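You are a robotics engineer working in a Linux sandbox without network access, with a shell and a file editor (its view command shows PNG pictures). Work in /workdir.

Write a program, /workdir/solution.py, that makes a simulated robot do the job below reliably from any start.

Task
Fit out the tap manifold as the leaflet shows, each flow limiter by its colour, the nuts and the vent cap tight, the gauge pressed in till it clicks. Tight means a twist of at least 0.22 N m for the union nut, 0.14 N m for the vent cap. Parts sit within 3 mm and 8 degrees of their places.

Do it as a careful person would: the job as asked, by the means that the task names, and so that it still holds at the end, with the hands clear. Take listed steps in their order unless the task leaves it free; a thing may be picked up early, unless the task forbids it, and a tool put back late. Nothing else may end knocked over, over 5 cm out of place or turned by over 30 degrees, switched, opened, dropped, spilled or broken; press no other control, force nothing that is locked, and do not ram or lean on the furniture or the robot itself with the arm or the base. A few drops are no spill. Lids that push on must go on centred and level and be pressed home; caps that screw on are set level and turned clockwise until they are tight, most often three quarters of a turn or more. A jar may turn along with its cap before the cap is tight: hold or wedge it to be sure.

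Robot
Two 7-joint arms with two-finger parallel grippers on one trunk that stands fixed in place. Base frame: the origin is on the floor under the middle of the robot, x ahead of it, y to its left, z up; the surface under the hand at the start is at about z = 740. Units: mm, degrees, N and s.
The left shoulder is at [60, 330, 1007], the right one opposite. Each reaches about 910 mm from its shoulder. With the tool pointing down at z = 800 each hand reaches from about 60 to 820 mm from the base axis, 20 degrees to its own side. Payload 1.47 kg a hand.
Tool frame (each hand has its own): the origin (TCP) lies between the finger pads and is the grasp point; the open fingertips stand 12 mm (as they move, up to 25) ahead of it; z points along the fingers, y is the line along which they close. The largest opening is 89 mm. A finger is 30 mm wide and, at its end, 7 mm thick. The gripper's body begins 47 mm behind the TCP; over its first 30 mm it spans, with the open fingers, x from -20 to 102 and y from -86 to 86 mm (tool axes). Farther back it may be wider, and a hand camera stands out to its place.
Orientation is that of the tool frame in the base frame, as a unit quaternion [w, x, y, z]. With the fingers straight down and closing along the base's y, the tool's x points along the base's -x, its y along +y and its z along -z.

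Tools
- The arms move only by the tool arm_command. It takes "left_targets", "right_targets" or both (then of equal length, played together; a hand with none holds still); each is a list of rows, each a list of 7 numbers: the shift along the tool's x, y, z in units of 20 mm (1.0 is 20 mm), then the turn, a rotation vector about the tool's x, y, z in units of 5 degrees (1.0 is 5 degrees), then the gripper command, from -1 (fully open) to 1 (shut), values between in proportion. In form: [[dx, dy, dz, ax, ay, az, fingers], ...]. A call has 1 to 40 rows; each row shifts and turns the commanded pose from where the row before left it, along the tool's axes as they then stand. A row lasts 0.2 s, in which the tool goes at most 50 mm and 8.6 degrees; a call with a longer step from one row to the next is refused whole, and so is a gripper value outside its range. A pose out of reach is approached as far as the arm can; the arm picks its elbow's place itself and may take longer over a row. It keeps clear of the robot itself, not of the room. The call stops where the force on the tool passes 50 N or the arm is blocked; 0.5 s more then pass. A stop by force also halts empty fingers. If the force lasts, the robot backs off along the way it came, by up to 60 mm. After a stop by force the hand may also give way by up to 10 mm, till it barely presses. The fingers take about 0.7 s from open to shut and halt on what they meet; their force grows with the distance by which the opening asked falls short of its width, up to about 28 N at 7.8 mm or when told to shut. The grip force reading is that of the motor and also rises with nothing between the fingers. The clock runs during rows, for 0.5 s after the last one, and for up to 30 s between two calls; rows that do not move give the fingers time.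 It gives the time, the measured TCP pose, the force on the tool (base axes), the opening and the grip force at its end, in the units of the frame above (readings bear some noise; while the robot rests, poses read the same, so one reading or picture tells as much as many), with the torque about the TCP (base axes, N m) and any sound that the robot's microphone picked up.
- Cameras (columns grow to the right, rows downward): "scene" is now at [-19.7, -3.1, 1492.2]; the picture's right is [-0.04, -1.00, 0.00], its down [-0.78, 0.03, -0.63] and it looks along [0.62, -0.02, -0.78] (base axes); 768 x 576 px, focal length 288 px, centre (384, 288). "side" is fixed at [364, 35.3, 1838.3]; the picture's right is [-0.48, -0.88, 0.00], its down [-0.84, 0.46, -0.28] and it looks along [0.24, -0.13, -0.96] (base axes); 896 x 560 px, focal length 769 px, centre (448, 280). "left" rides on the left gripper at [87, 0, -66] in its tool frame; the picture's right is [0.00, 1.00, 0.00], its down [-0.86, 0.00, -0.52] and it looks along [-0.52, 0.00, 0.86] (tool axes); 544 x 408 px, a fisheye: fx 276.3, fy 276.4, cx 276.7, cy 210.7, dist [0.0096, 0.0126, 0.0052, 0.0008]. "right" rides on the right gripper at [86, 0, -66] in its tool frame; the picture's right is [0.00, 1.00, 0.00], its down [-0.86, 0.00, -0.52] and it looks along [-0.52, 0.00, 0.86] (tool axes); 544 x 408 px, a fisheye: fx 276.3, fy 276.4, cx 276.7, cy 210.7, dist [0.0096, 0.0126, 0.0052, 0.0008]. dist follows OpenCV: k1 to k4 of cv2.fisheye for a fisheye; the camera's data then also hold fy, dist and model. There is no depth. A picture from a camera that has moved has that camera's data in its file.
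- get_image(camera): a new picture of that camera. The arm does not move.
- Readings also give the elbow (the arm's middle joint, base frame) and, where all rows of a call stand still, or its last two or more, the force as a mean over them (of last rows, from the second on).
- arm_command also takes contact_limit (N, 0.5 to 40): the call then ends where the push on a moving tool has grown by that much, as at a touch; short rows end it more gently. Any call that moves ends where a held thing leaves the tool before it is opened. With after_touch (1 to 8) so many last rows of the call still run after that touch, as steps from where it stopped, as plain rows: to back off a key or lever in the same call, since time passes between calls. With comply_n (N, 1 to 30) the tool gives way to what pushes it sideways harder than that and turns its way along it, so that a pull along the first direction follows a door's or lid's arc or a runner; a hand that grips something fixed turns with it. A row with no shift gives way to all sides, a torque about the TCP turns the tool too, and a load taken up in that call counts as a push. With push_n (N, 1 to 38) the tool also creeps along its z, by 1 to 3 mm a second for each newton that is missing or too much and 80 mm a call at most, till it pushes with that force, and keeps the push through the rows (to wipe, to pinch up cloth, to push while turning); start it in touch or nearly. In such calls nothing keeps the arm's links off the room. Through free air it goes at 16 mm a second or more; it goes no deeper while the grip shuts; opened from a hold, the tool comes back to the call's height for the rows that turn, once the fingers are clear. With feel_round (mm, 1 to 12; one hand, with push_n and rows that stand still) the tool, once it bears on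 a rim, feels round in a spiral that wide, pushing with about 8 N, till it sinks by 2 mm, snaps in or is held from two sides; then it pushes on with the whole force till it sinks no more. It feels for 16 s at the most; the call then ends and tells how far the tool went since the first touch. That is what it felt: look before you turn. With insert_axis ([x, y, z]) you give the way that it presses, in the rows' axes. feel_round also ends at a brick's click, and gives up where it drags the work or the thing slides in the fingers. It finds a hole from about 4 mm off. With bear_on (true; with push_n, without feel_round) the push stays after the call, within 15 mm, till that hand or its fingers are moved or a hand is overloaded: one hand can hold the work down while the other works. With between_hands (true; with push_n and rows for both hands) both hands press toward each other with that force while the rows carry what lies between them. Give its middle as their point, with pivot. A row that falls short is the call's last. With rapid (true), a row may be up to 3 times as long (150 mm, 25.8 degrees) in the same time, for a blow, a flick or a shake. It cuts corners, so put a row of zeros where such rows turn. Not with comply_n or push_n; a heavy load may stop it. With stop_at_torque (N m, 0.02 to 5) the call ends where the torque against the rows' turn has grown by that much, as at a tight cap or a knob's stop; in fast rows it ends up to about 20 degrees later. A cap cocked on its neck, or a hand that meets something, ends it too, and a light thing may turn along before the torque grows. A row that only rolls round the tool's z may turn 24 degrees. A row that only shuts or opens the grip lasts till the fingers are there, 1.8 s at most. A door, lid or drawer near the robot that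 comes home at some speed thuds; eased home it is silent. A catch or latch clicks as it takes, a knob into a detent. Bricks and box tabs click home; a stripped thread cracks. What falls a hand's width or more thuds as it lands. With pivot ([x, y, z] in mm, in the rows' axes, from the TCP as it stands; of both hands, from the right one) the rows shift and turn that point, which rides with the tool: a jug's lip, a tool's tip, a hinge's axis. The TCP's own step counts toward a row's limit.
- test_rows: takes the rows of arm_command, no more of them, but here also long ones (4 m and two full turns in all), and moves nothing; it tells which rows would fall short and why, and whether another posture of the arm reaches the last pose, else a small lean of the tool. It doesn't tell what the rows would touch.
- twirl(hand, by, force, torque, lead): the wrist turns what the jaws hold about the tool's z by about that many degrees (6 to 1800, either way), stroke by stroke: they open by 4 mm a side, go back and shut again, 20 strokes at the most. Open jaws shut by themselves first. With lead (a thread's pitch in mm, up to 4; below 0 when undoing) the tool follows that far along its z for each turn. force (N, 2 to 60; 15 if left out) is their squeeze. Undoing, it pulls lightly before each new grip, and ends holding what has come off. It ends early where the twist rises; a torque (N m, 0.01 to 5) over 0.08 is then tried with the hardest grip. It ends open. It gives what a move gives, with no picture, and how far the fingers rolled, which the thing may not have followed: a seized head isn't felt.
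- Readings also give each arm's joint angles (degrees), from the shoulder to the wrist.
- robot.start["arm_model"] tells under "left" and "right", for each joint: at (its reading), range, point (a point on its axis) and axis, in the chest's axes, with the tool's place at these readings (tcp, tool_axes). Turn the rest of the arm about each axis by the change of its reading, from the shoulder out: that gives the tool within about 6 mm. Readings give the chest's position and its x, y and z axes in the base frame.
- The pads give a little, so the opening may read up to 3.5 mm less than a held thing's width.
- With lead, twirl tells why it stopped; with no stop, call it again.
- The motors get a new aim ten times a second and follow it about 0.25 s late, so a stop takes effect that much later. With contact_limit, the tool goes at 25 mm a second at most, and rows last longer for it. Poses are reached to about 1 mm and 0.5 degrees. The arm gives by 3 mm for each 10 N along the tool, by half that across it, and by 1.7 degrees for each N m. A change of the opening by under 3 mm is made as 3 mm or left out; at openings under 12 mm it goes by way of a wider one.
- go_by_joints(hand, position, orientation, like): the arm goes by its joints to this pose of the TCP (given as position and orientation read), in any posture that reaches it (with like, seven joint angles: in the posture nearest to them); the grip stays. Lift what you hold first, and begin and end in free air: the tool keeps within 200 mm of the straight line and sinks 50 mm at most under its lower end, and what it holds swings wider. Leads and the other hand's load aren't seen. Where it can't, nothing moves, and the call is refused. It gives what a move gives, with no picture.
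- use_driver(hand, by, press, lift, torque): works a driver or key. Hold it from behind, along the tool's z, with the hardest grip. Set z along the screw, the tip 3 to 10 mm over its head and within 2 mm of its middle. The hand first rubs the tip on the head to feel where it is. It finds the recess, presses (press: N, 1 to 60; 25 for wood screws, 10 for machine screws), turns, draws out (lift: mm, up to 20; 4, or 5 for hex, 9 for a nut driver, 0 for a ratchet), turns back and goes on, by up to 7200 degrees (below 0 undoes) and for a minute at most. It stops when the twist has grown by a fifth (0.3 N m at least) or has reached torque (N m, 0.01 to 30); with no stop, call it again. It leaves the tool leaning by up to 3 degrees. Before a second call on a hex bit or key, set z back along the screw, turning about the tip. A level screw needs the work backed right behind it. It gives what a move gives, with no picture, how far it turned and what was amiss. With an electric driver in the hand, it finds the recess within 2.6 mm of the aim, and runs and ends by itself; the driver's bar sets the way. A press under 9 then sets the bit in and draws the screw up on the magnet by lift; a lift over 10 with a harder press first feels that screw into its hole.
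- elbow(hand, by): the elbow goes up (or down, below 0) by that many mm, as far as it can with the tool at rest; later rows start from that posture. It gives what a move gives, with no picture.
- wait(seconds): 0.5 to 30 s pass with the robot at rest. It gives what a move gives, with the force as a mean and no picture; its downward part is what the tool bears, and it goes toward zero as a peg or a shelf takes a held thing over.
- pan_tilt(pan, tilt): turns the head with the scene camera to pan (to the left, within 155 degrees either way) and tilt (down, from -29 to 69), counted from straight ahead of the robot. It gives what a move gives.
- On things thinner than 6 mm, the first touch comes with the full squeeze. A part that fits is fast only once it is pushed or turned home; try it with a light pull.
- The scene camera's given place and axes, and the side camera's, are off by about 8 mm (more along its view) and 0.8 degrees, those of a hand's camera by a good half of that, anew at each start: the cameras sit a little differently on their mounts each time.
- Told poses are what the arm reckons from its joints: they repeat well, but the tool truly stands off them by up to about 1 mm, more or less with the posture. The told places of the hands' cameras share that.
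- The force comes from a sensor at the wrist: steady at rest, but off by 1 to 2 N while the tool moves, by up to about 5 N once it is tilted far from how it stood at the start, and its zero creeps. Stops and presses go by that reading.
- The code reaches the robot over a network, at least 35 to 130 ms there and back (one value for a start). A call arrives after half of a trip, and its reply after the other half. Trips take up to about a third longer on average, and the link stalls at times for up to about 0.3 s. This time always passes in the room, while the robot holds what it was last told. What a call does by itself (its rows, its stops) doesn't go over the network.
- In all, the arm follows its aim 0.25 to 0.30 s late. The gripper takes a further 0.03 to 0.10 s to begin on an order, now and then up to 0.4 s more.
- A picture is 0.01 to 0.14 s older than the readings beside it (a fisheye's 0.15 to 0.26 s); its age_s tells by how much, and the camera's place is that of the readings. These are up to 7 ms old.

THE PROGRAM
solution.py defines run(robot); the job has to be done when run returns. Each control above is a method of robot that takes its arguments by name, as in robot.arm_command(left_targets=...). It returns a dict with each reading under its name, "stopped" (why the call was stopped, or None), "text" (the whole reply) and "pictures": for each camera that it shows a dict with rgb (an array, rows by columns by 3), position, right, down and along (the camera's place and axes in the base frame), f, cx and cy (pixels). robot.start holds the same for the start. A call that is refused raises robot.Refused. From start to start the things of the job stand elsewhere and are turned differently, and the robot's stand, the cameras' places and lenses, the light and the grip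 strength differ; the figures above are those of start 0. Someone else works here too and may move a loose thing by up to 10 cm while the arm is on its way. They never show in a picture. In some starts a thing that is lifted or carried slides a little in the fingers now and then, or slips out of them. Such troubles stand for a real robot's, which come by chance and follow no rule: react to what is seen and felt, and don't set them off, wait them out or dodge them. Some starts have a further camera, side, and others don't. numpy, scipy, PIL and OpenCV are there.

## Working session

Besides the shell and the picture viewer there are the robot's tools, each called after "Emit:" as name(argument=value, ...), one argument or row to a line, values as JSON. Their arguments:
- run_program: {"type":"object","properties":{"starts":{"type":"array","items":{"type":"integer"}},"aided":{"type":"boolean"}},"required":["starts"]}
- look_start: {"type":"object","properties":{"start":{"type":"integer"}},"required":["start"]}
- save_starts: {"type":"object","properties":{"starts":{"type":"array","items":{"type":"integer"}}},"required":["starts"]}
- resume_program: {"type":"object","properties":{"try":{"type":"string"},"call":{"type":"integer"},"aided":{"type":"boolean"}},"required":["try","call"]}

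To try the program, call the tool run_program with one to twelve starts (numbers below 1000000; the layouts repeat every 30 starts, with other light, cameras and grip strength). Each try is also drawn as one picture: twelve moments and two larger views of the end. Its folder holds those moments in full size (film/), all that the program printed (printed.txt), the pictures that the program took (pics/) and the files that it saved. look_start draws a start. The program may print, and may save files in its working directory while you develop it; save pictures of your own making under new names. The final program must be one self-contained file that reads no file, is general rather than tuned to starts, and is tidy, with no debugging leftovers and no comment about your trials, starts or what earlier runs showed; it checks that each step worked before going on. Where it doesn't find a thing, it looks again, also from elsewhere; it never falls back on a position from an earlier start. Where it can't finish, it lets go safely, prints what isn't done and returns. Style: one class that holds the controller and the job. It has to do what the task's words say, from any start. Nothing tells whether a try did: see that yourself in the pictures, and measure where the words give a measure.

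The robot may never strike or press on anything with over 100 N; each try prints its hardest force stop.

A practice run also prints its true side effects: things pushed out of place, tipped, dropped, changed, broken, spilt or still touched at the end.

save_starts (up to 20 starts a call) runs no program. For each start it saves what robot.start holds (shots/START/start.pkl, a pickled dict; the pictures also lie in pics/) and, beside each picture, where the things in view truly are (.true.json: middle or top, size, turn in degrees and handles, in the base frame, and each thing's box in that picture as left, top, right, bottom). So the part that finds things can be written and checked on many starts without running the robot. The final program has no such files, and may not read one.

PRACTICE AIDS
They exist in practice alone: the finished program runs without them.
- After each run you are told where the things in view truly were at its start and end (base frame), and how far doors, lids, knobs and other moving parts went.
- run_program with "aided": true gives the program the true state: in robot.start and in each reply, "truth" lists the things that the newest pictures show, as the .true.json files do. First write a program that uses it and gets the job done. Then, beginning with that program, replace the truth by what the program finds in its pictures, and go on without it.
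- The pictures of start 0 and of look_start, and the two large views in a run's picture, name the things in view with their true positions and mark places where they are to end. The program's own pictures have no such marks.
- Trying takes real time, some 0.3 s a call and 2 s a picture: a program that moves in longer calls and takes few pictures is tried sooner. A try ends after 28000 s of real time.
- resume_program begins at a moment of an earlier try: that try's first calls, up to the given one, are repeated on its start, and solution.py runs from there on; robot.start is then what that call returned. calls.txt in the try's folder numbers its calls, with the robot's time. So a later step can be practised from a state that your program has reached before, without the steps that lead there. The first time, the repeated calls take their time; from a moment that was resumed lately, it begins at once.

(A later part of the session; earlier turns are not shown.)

View /workdir/tmp/side_0.png

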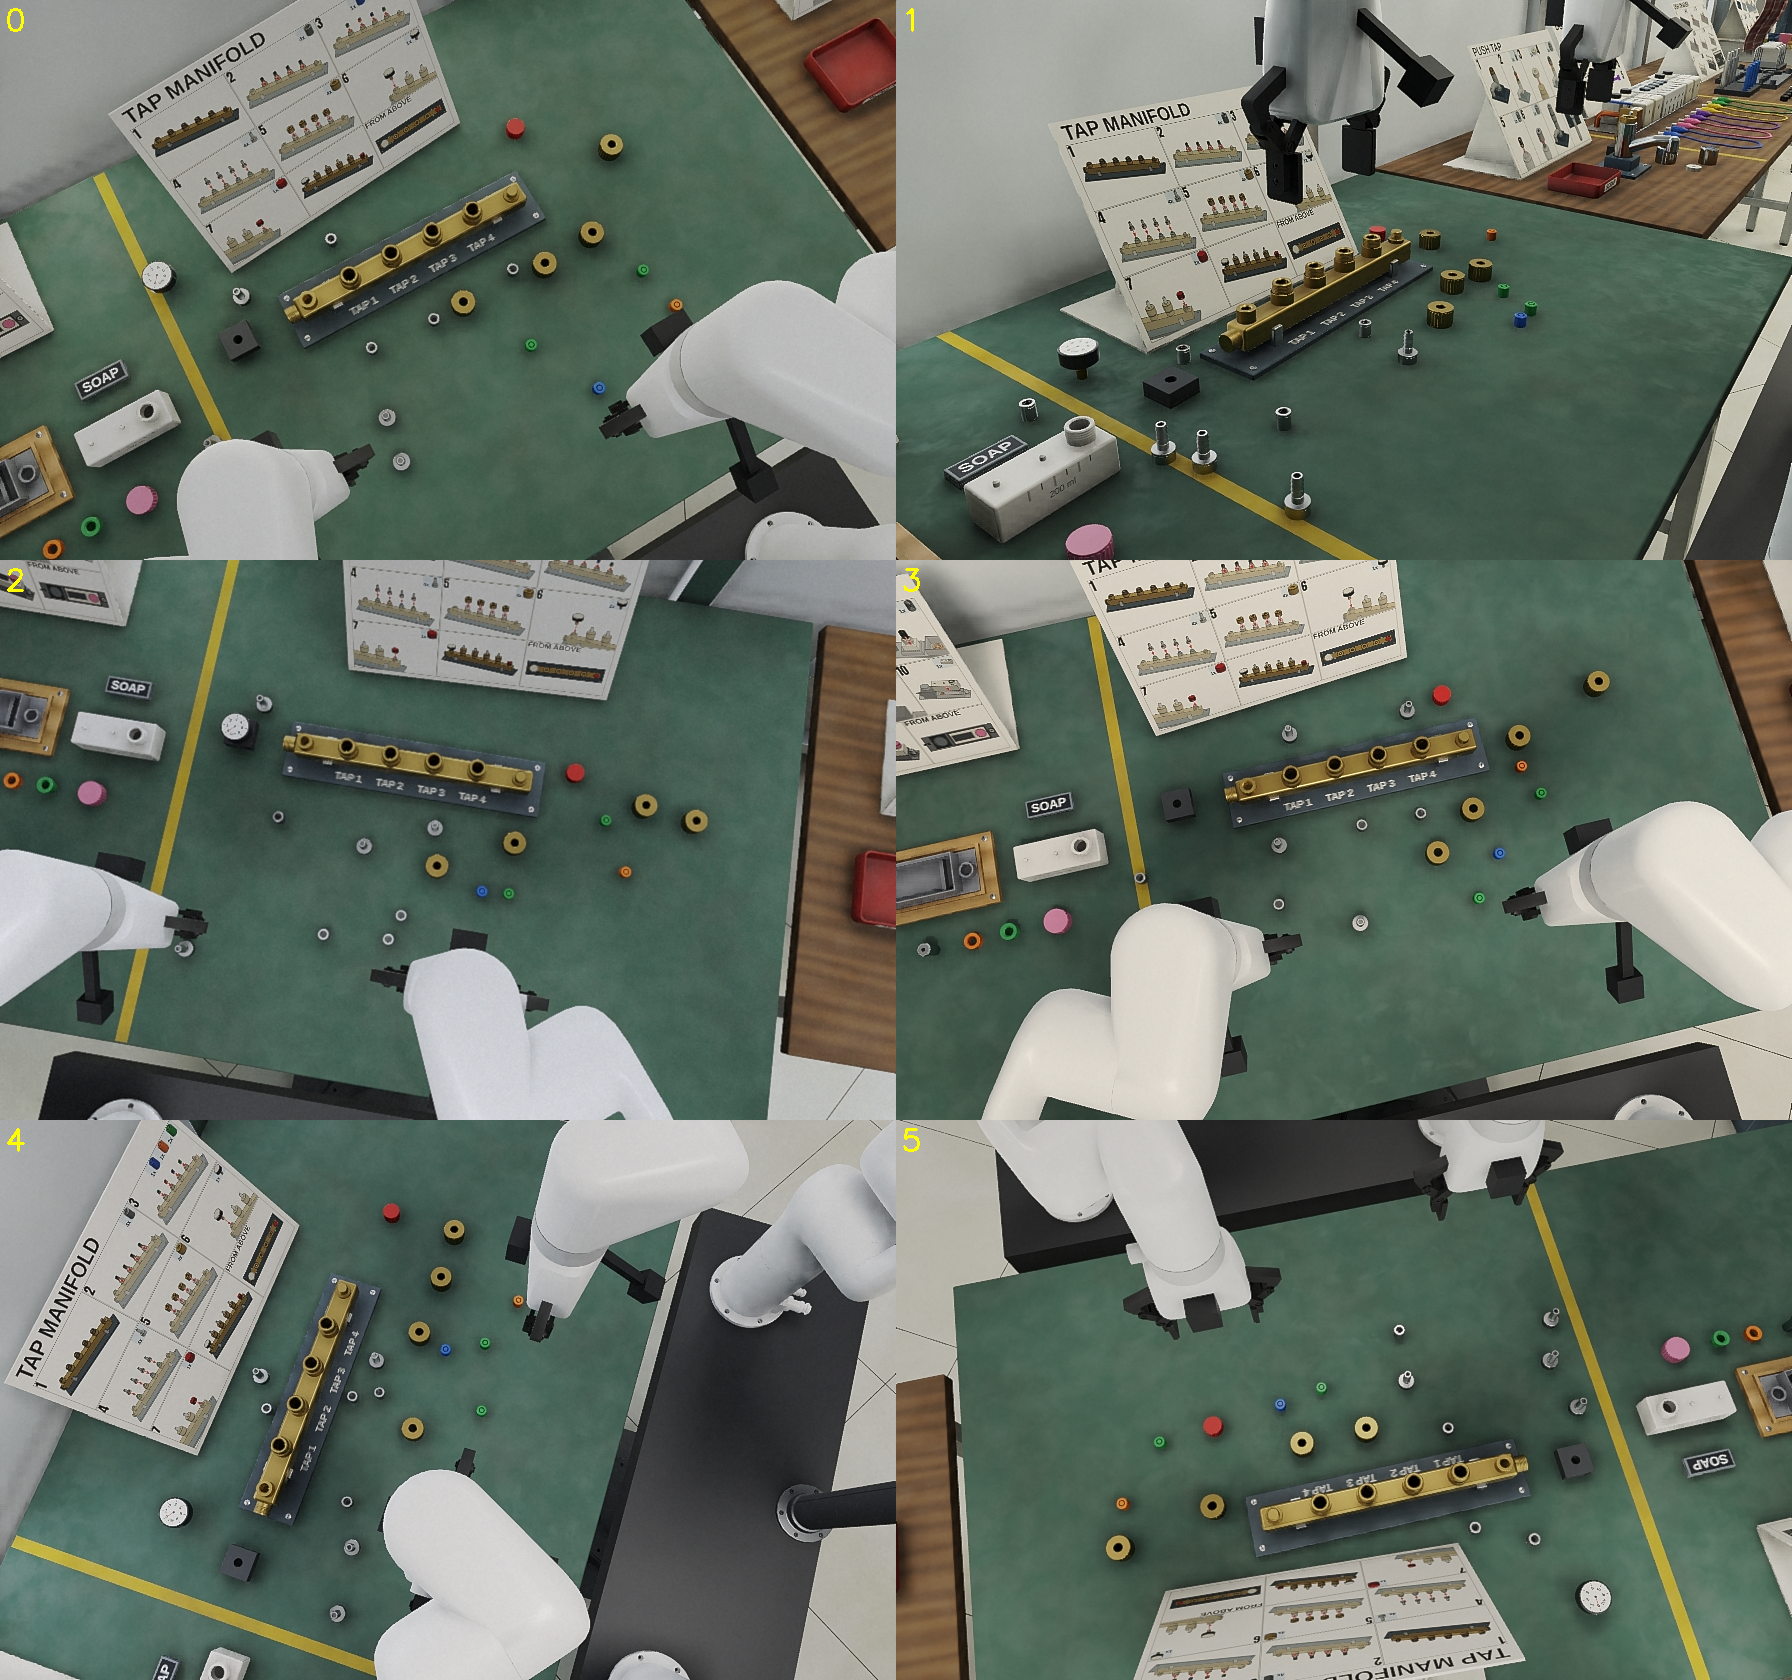

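View /workdir/tmp/side_6.png

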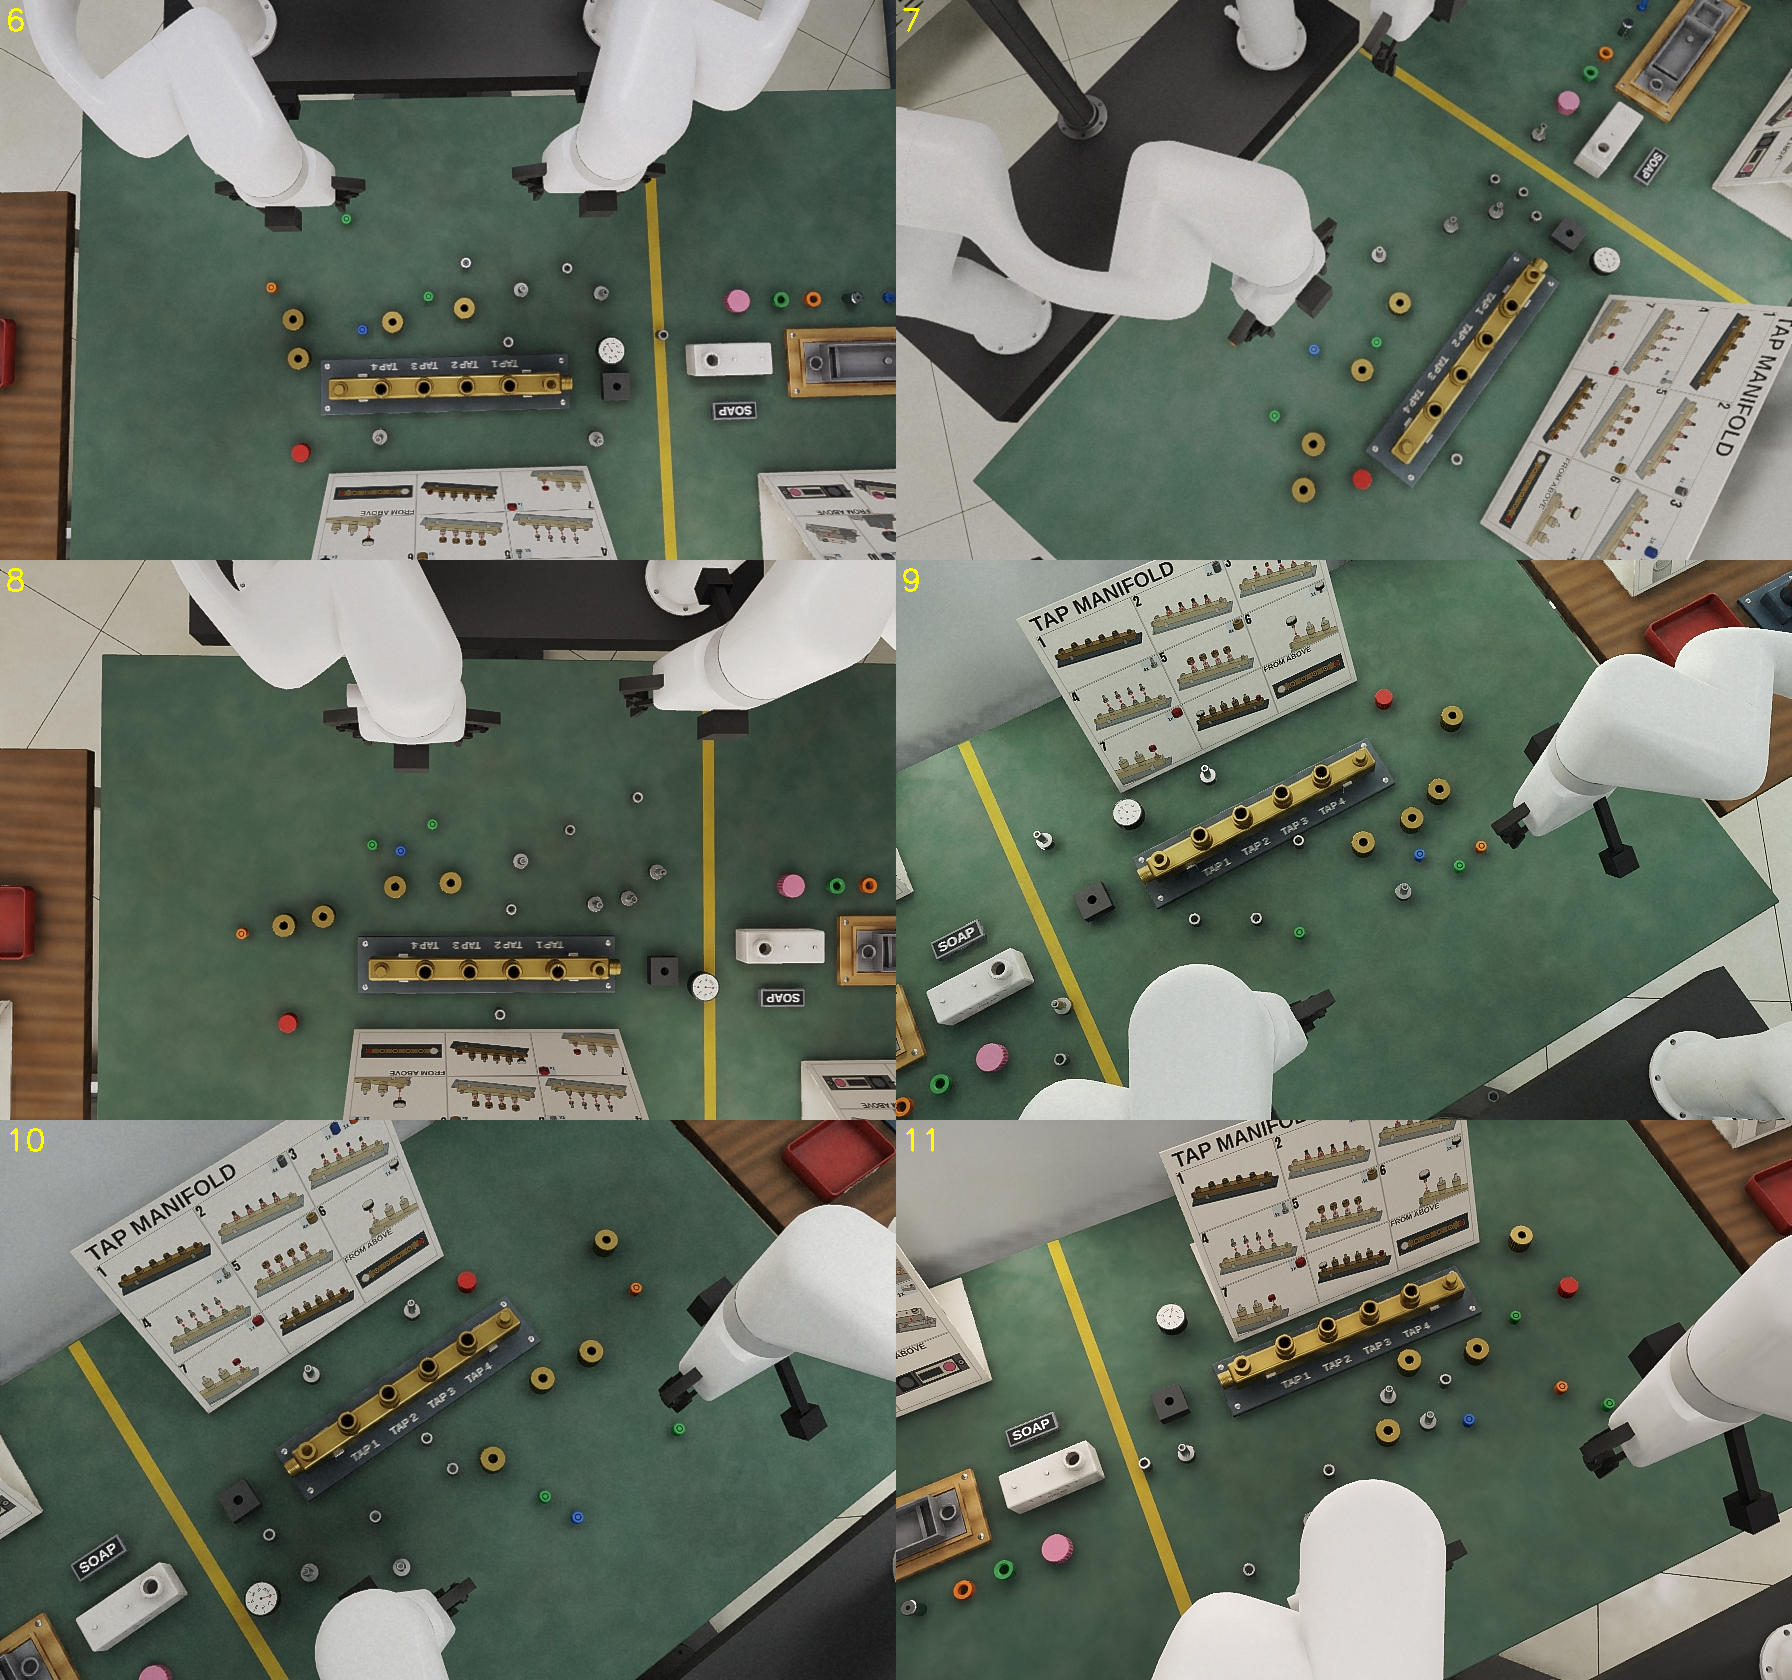

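```bash
cd /workdir; cat > base.py <<'EOF'
import numpy as np, cv2, pickle
from scipy.spatial.transform import Rotation as Rot

DOWN = np.diag([-1.0, 1.0, -1.0])
def rz(a): return Rot.from_euler('z', a, degrees=True).as_matrix()
def ry(a): return Rot.from_euler('y', a, degrees=True).as_matrix()
def rx(a): return Rot.from_euler('x', a, degrees=True).as_matrix()
def qmat(q): return Rot.from_quat([q[1], q[2], q[3], q[0]]).as_matrix()

class Base:
    def __init__(s, robot):
        s.r = robot; s.last = robot.start; s.grip = {'left': -1.0, 'right': -1.0}; s.n = 0
    def pose(s, h):
        return np.array(s.last[h + '_position'], float), qmat(s.last[h + '_orientation'])
    def rows(s, h, p, R, step=40., g=None):
        p0, R0 = s.pose(h)
        if R is None: R = R0
        if g is not None: s.grip[h] = g
        rv = Rot.from_matrix(R0.T @ R).as_rotvec(degrees=True)
        d = np.array(p, float) - p0
        n = int(max(1, np.ceil(np.linalg.norm(d) / step), np.ceil(np.linalg.norm(rv) / 8.)))
        out = []; Rc = R0
        for i in range(n):
            out.append(list(Rc.T @ d / n / 20) + list(rv / n / 5) + [s.grip[h]])
            Rc = Rc @ Rot.from_rotvec(rv / n, degrees=True).as_matrix()
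        return [[float(v) for v in r] for r in out]
    def go(s, h, p, R=None, step=40., g=None, **kw):
        rows = s.rows(h, p, R, step, g)
        s.last = s.r.arm_command(**{h + '_targets': rows}, **kw)
        pp, RR = s.pose(h)
        print('go', h, np.round(p, 1), '->', pp, 'err', np.round(pp - p, 1), 'ang', None if R is None else np.round(Rot.from_matrix(RR @ R.T).as_rotvec(degrees=True), 2), 'F', s.last[h + '_contact_force'], 'op', s.last[h + '_opening'], s.last[h + '_grasp_force'], 'stop', s.last['stopped'], 't', s.last['t'], s.last[h + '_joint angles'])
        return s.last
    def pic(s, cam, name=None):
        r = s.r.get_image(camera=cam)
        p = r['pictures'][cam]
        s.n += 1
        pickle.dump({'pic': p, 'read': {k: v for k, v in r.items() if k != 'pictures'}, 'last': {k: v for k, v in s.last.items() if k != 'pictures'}}, open(f'p{s.n:03d}_{name or cam}.pkl', 'wb'))
        return p
EOF
cat > e1.py <<'EOF'
def run(robot):
    b = Base(robot)
    r = b.go('right', [560, -60, 1050], ry(-30) @ DOWN)
    print(r['text']); print(r.keys(), r['pictures'].keys())
    b.go('left', [400, 330, 1050], DOWN)
    b.pic('right')
    b.go('right', [700, -60, 1000], ry(-30) @ DOWN)
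    b.pic('right')
    b.go('right', [760, -150, 980], ry(-35) @ DOWN)
    b.pic('right')
    b.go('right', [760, 20, 900], ry(-35) @ DOWN)
    b.pic('right')
    b.go('right', [740, -150, 900], ry(-35) @ DOWN)
    b.pic('right')
    b.go('right', [680, -60, 900], DOWN)
    b.pic('right')
    b.go('right', [680, -200, 850], DOWN)
    b.pic('right')
    b.go('right', [680, 50, 850], DOWN)
    b.pic('right')
    b.go('right', [590, -230, 800], DOWN)
    r = robot.get_image(camera='right'); print(r['text']); print(r.keys())
    b.pic('right')
EOF
cat base.py e1.py > solution.py
```

```text
(no output)
```

Emit:
run_program(
  starts=[0],
  aided=true,
)

```text
start 0: the program ran to its end; ended at 18 s after 20 calls; force stops 0; side effects: none; picture: runs/004_start0/film.png
truly, at the start (base frame, mm): mesh strainer middle [586.0, -69.0, 750.0], turned 119.0 degrees; green flow limiter middle [485.0, -173.0, 748.0], turned 85.0 degrees; hose tail middle [754.0, 160.0, 760.0], turned -25.0 degrees; mesh strainer middle [594.0, -207.0, 750.0], turned 133.0 degrees; orange flow limiter middle [432.0, -389.0, 748.0], turned 29.0 degrees; hose tail middle [432.0, 67.0, 760.0], turned 142.0 degrees; mesh strainer middle [767.0, 5.0, 750.0], turned -124.0 degrees; blue flow limiter middle [384.0, -225.0, 748.0], turned -61.0 degrees; hose tail middle [581.0, 284.0, 760.0], turned 44.0 degrees; mesh strainer middle [592.0, 29.0, 750.0], turned -68.0 degrees; green flow limiter middle [500.0, -375.0, 748.0], turned -174.0 degrees; hose tail middle [495.0, 56.0, 760.0], turned -52.0 degrees; union nut middle [586.0, -118.0, 752.0], turned -61.0 degrees; union nut middle [578.0, -252.0, 752.0], turned 178.0 degrees; union nut middle [585.0, -338.0, 752.0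], turned 165.0 degrees; union nut middle [691.0, -440.0, 752.0], turned -161.0 degrees
truly, at the end (base frame, mm): mesh strainer middle [586.0, -69.0, 750.0], turned 119.0 degrees; green flow limiter middle [485.0, -173.0, 748.0], turned 85.0 degrees; hose tail middle [754.0, 160.0, 760.0], turned -25.0 degrees; mesh strainer middle [594.0, -207.0, 750.0], turned 133.0 degrees; orange flow limiter middle [432.0, -389.0, 748.0], turned 29.0 degrees; hose tail middle [432.0, 67.0, 760.0], turned 142.0 degrees; mesh strainer middle [767.0, 5.0, 750.0], turned -124.0 degrees; blue flow limiter middle [384.0, -225.0, 748.0], turned -61.0 degrees; hose tail middle [581.0, 284.0, 760.0], turned 44.0 degrees; mesh strainer middle [592.0, 29.0, 750.0], turned -68.0 degrees; green flow limiter middle [500.0, -375.0, 748.0], turned -174.0 degrees; hose tail middle [495.0, 56.0, 760.0], turned -52.0 degrees; union nut middle [586.0, -118.0, 752.0], turned -61.0 degrees; union nut middle [578.0, -252.0, 752.0], turned 178.0 degrees; union nut middle [585.0, -338.0, 752.0], turned 165.0 degrees; union nut middle [691.0, -440.0, 752.0], turned -161.0 degrees
2, -23.4, 44.2, -133.4]
right_elbow: [102.9, -304.0, 1299.9]
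right joints allow a turn about the tool's z of: [300.0, -40.0]
chest position: [0.0, 0.2, 1007.1]
chest axes: [[1.0, 0.0, -0.0001], [0.0, 1.0, 0.0], [0.0001, 0.0, 1.0]]
head pan, tilt: [-2.1, 51.3]
dict_keys(['stopped', 'text', 't', 'left_position', 'left_orientation', 'left_contact_force', 'left_wrist_torque', 'left_opening', 'left_grasp_force', 'left_joint angles', 'left_elbow', 'right_position', 'right_orientation', 'right_contact_force', 'right_wrist_torque', 'right_opening', 'right_grasp_force', 'right_joint angles', 'right_elbow', "right joints allow a turn about the tool's z of", 'chest position', 'chest axes', 'head pan, tilt', 'truth', 'pictures']) dict_keys([])
go left [ 400  330 1050] -> [ 399.4  329.8 1049.6] err [-0.6 -0.2 -0.4] ang [0.   0.11 0.  ] F [0.1, 0.0, 0.0] op 88.9 0.0 stop None t 3.8 [30.9, -30.4, -24.0, 128.8, -12.0, 79.7, -168.0]
go right [ 700  -60 1000] -> [ 700.3  -60.1 1001. ] err [ 0.3 -0.1  1. ] ang [ 0.03  0.2  -0.11] F [-0.1, 0.2, 0.8] op 88.9 0.0 stop None t 5.3 [48.0, 27.3, -27.7, 89.0, -0.6, 39.2, -153.5]
go right [ 760 -150  980] -> [ 759.9 -148.3  980.2] err [-0.1  1.7  0.2] ang [ 0.15 -0.17  0.29] F [-0.9, 0.5, 0.4] op 88.9 0.1 stop None t 6.5 [37.0, 30.8, -25.6, 90.5, 5.3, 27.4, -165.6]
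go right [760  20 900] -> [760.1  18.5 897.9] err [ 0.1 -1.5 -2.1] ang [-0.03 -0.17  0.11] F [-0.3, 0.3, 0.0] op 88.9 0.0 stop None t 8.3 [47.0, 51.6, -27.3, 70.3, 3.6, 31.3, -147.7]
go right [ 740 -150  900] -> [ 738.2 -148.6  901. ] err [-1.8  1.4  1. ] ang [-0.03 -0.02  0.11] F [-0.7, 0.8, 0.2] op 88.9 0.2 stop None t 9.9 [35.8, 32.7, -22.3, 100.7, 1.3, 15.3, -160.9]
go right [680 -60 900] -> [681.4 -60.6 900.6] err [ 1.4 -0.6  0.6] ang [-0.34  0.   -0.11] F [-0.1, 0.2, -0.3] op 88.9 0.1 stop None t 11.6 [29.8, 47.9, -11.5, 58.3, 8.6, 74.7, -160.3]
go right [ 680 -200  850] -> [ 679.9 -199.3  850.1] err [-0.1  0.7  0.1] ang [0.34 0.   0.  ] F [-0.2, 0.4, 0.1] op 88.9 0.0 stop None t 13.0 [21.6, 39.1, -13.4, 82.1, 10.2, 59.9, -174.0]
go right [680  50 850] -> [679.5  33.1 848.6] err [ -0.5 -16.9  -1.4] ang [-0.34  0.   -0.23] F [-0.3, 0.0, -0.4] op 88.9 0.0 stop None t 15.1 [32.2, 72.6, -9.1, 22.1, 8.5, 85.8, -151.0]
go right [ 590 -230  800] -> [ 590.6 -230.2  799.6] err [ 0.6 -0.2 -0.4] ang [ 0.   -0.11 -0.11] F [-0.2, 0.0, 0.0] op 88.9 0.0 stop None t 17.7 [20.2, 26.3, -10.2, 111.7, 6.6, 42.4, -173.8]
taken
dict_keys(['stopped', 'text', 'taken', 'truth', 'pictures'])
```

```bash
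cd /workdir; ls runs/004_start0 runs/004_start0/pics; cat runs/004_start0/calls.txt | cut -c1-150; python3 -c "
import cv2,numpy as np,glob,pickle
fs=sorted(glob.glob('runs/004_start0/p0*.pkl'))
ims=[pickle.load(open(f,'rb'))['pic']['rgb'][::-1,::-1,::-1] for f in fs]
cv2.imwrite('tmp/a.png',np.vstack([np.hstack(ims[i:i+3]) for i in range(0,9,3)]))
for f in fs:
    d=pickle.load(open(f,'rb')); print([t['name'] for t in d['read']['truth']] if isinstance(d['read']['truth'],list) else d['read']['truth'])
" | cut -c1-600
```

```text
runs/004_start0:
calls.txt
film
film.png
p001_right.pkl
p002_right.pkl
p003_right.pkl
p004_right.pkl
p005_right.pkl
p006_right.pkl
p007_right.pkl
p008_right.pkl
p009_right.pkl
pics
printed.txt
solution.py

runs/004_start0/pics:
000_left.json
000_left.png
000_right.json
000_right.png
000_scene.json
000_scene.png
000_side.json
000_side.png
003_right.json
003_right.png
006_right.json
006_right.png
008_right.json
008_right.png
010_right.json
010_right.png
012_right.json
012_right.png
015_right.json
015_right.png
017_right.json
017_right.png
019_right.json
019_right.png
022_right.json
022_right.png
023_right.json
023_right.png
1 2.1 s arm_command
2 3.8 s arm_command
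3 3.9 s get_image
4 5.3 s arm_command
5 5.3 s get_image
6 6.5 s arm_command
7 6.6 s get_image
8 8.3 s arm_command
9 8.3 s get_image
10 9.9 s arm_command
11 10.0 s get_image
12 11.6 s arm_command
13 11.6 s get_image
14 13.0 s arm_command
15 13.1 s get_image
16 15.1 s arm_command
17 15.2 s get_image
18 17.7 s arm_command
19 17.7 s get_image
20 17.8 s get_image
['mesh strainer', 'green flow limiter', 'hose tail', 'mesh strainer', 'orange flow limiter', 'hose tail', 'mesh strainer', 'blue flow limiter', 'hose tail', 'mesh strainer', 'green flow limiter', 'hose tail', 'union nut', 'union nut', 'union nut', 'union nut']
['mesh strainer', 'green flow limiter', 'hose tail', 'mesh strainer', 'orange flow limiter', 'hose tail', 'mesh strainer', 'blue flow limiter', 'hose tail', 'mesh strainer', 'green flow limiter', 'hose tail', 'union nut', 'union nut', 'union nut', 'union nut']
['mesh strainer', 'green flow limiter', 'hose tail', 'mesh strainer', 'orange flow limiter', 'hose tail', 'mesh strainer', 'blue flow limiter', 'hose tail', 'mesh strainer', 'green flow limiter', 'hose tail', 'union nut', 'union nut', 'union nut', 'union nut']
['mesh strainer', 'green flow limiter', 'hose tail', 'mesh strainer', 'orange flow limiter', 'hose tail', 'mesh strainer', 'blue flow limiter', 'hose tail', 'mesh strainer', 'green flow limiter', 'hose tail', 'union nut', 'union nut', 'union nut', 'union nut']
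['mesh strainer', 'green flow limiter', 'hose tail', 'mesh strainer', 'orange flow limiter', 'hose tail', 'mesh strainer', 'blue flow limiter', 'hose tail', 'mesh strainer', 'green flow limiter', 'hose tail', 'union nut', 'union nut', 'union nut', 'union nut']
['mesh strainer', 'green flow limiter', 'hose tail', 'mesh strainer', 'orange flow limiter', 'hose tail', 'mesh strainer', 'blue flow limiter', 'hose tail', 'mesh strainer', 'green flow limiter', 'hose tail', 'union nut', 'union nut', 'union nut', 'union nut']
['mesh strainer', 'green flow limiter', 'hose tail', 'mesh strainer', 'orange flow limiter', 'hose tail', 'mesh strainer', 'blue flow limiter', 'hose tail', 'mesh strainer', 'green flow limiter', 'hose tail', 'union nut', 'union nut', 'union nut', 'union nut']
['mesh strainer', 'green flow limiter', 'hose tail', 'mesh strainer', 'orange flow limiter', 'hose tail', 'mesh strainer', 'blue flow limiter', 'hose tail', 'mesh strainer', 'green flow limiter', 'hose tail', 'union nut', 'union nut', 'union nut', 'union nut']
['mesh strainer', 'green flow limiter', 'hose tail', 'mesh strainer', 'orange flow limiter', 'hose tail', 'mesh strainer', 'blue flow limiter', 'hose tail', 'mesh strainer', 'green flow limiter', 'hose tail', 'union nut', 'union nut', 'union nut', 'union nut']
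```

View /workdir/tmp/a.png

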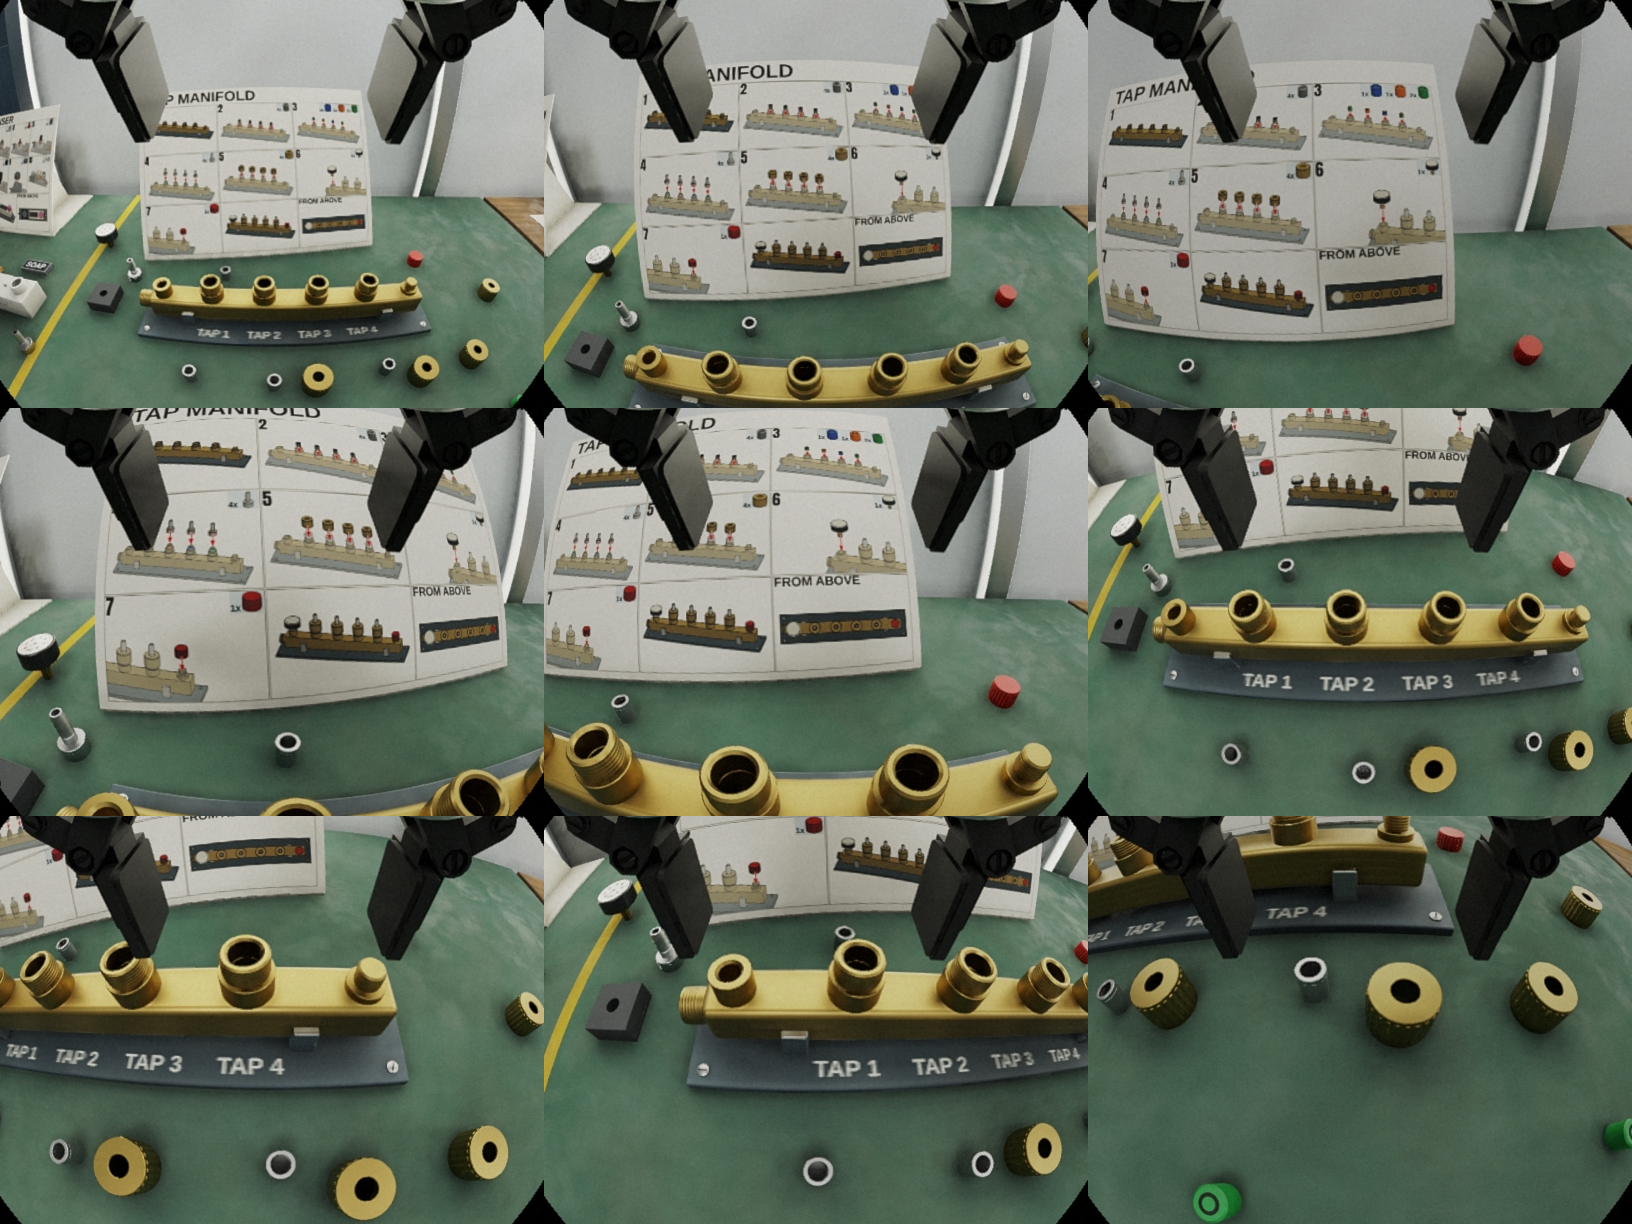

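```bash
cd /workdir; python3 -c "
import cv2,numpy as np,glob,pickle
fs=sorted(glob.glob('runs/004_start0/p0*.pkl'))
ims=[pickle.load(open(f,'rb'))['pic']['rgb'][::-1,::-1,::-1] for f in fs]
a=cv2.resize(ims[2][80:160,210:370],None,fx=5,fy=5,interpolation=cv2.INTER_CUBIC)
b=cv2.resize(ims[4][10:90,210:370],None,fx=5,fy=5,interpolation=cv2.INTER_CUBIC)
c=cv2.resize(ims[3][75:175,105:265],None,fx=5,fy=5,interpolation=cv2.INTER_CUBIC)
d=cv2.resize(ims[3][185:285,265:425],None,fx=5,fy=5,interpolation=cv2.INTER_CUBIC)
cv2.imwrite('tmp/a.png',np.vstack([np.hstack([a,b]),np.hstack([c,d])]))
"
```

```text
(no output)
```

View /workdir/tmp/a.png

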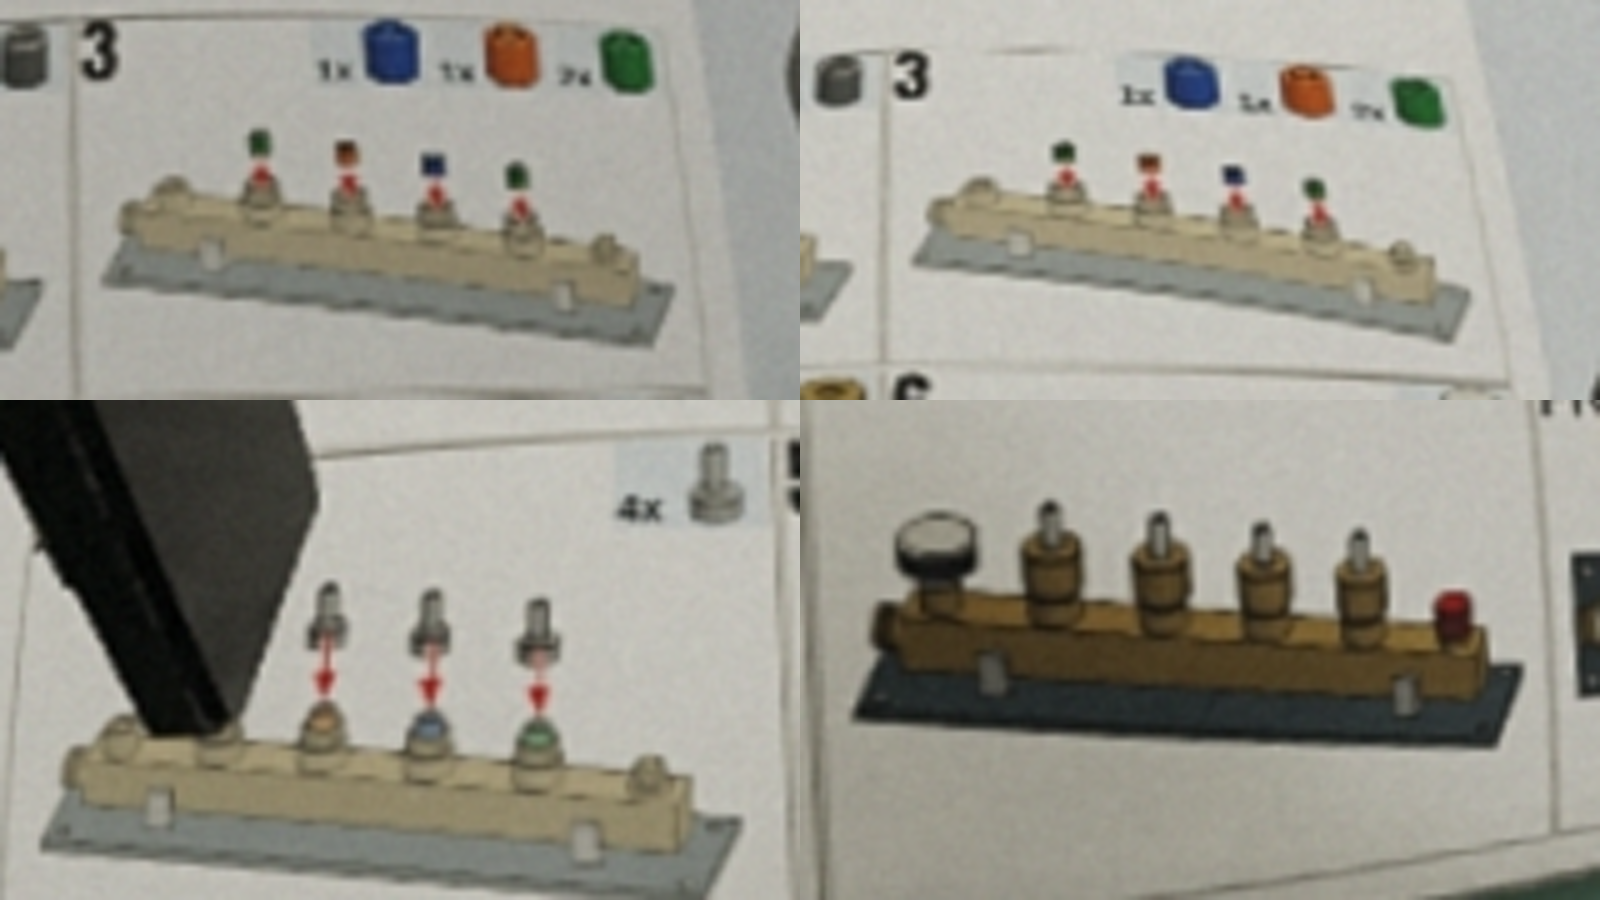

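```bash
cd /workdir; cat > geo.py <<'EOF'
import numpy as np, cv2, pickle, json, glob
def project(c, P):
    P=np.asarray(P,float); d=P-c['position']
    x=d@c['right']; y=d@c['down']; z=d@c['along']
    if c.get('model')=='fisheye':
        r=np.hypot(x,y); th=np.arctan2(r,z); k=c['dist']; t2=th*th
        td=th*(1+t2*(k[0]+t2*(k[1]+t2*(k[2]+t2*k[3]))))
        s=td/np.maximum(r,1e-9)
        return np.stack([c['cx']+c['f']*x*s, c['cy']+c['fy']*y*s],-1)
    z=np.maximum(z,1e-6)
    return np.stack([c['cx']+c['f']*x/z, c['cy']+c['f']*y/z],-1)
def ray(c, uv):
    uv=np.asarray(uv,float)
    x=(uv[...,0]-c['cx'])/c['f']; y=(uv[...,1]-c['cy'])/c.get('fy',c['f'])
    if c.get('model')=='fisheye':
        td=np.hypot(x,y); th=td.copy(); k=c['dist']
        for _ in range(10):
            t2=th*th; th=td/(1+t2*(k[0]+t2*(k[1]+t2*(k[2]+t2*k[3]))))
        s=np.sin(th)/np.maximum(td,1e-9); x=x*s;y=y*s;z=np.cos(th)
    else: z=np.ones_like(x)
    d=x[...,None]*c['right']+y[...,None]*c['down']+z[...,None]*c['along']
    return d/np.linalg.norm(d,axis=-1,keepdims=True)
def onplane(c,uv,z):
    d=ray(c,uv); t=(z-c['position'][2])/d[...,2]
    return c['position']+d*t[...,None]
def topdown(c,z,x0=300,x1=950,y0=-550,y1=600,res=1.0):
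    xs=np.arange(x1,x0,-res); ys=np.arange(y1,y0,-res)
    X,Y=np.meshgrid(xs,ys,indexing='ij')
    uv=project(c,np.stack([X,Y,np.full_like(X,z)],-1)).astype(np.float32)
    return cv2.remap(c['rgb'],uv[...,0],uv[...,1],cv2.INTER_CUBIC)
def start(s): return pickle.load(open(f'shots/{s}/start.pkl','rb'))
def truth(s): return json.load(open(f'shots/{s}/pics/000_scene.true.json'))['things']
EOF
python3 -c "
from geo import *
for g in (0,15):
  out=[]
  for s in range(g,g+15):
    d=start(s); c=d['pictures'].get('side') or d['pictures']['right']
    im=topdown(c,750,x0=330,x1=980,res=1.8)[...,::-1].copy()
    for x in (700,800,900): cv2.line(im,(0,int((980-x)/1.8)),(im.shape[1],int((980-x)/1.8)),(255,255,0),1)
    for y in (-330,0,330): cv2.line(im,(int((600-y)/1.8),0),(int((600-y)/1.8),im.shape[0]),(255,255,0),1)
    cv2.putText(im,str(s),(5,30),0,1,(0,255,255),2); out.append(im)
  cv2.imwrite(f'tmp/td{g}.png',np.vstack([np.hstack(out[i:i+3]) for i in range(0,15,3)]))
"
```

```text
(no output)
```

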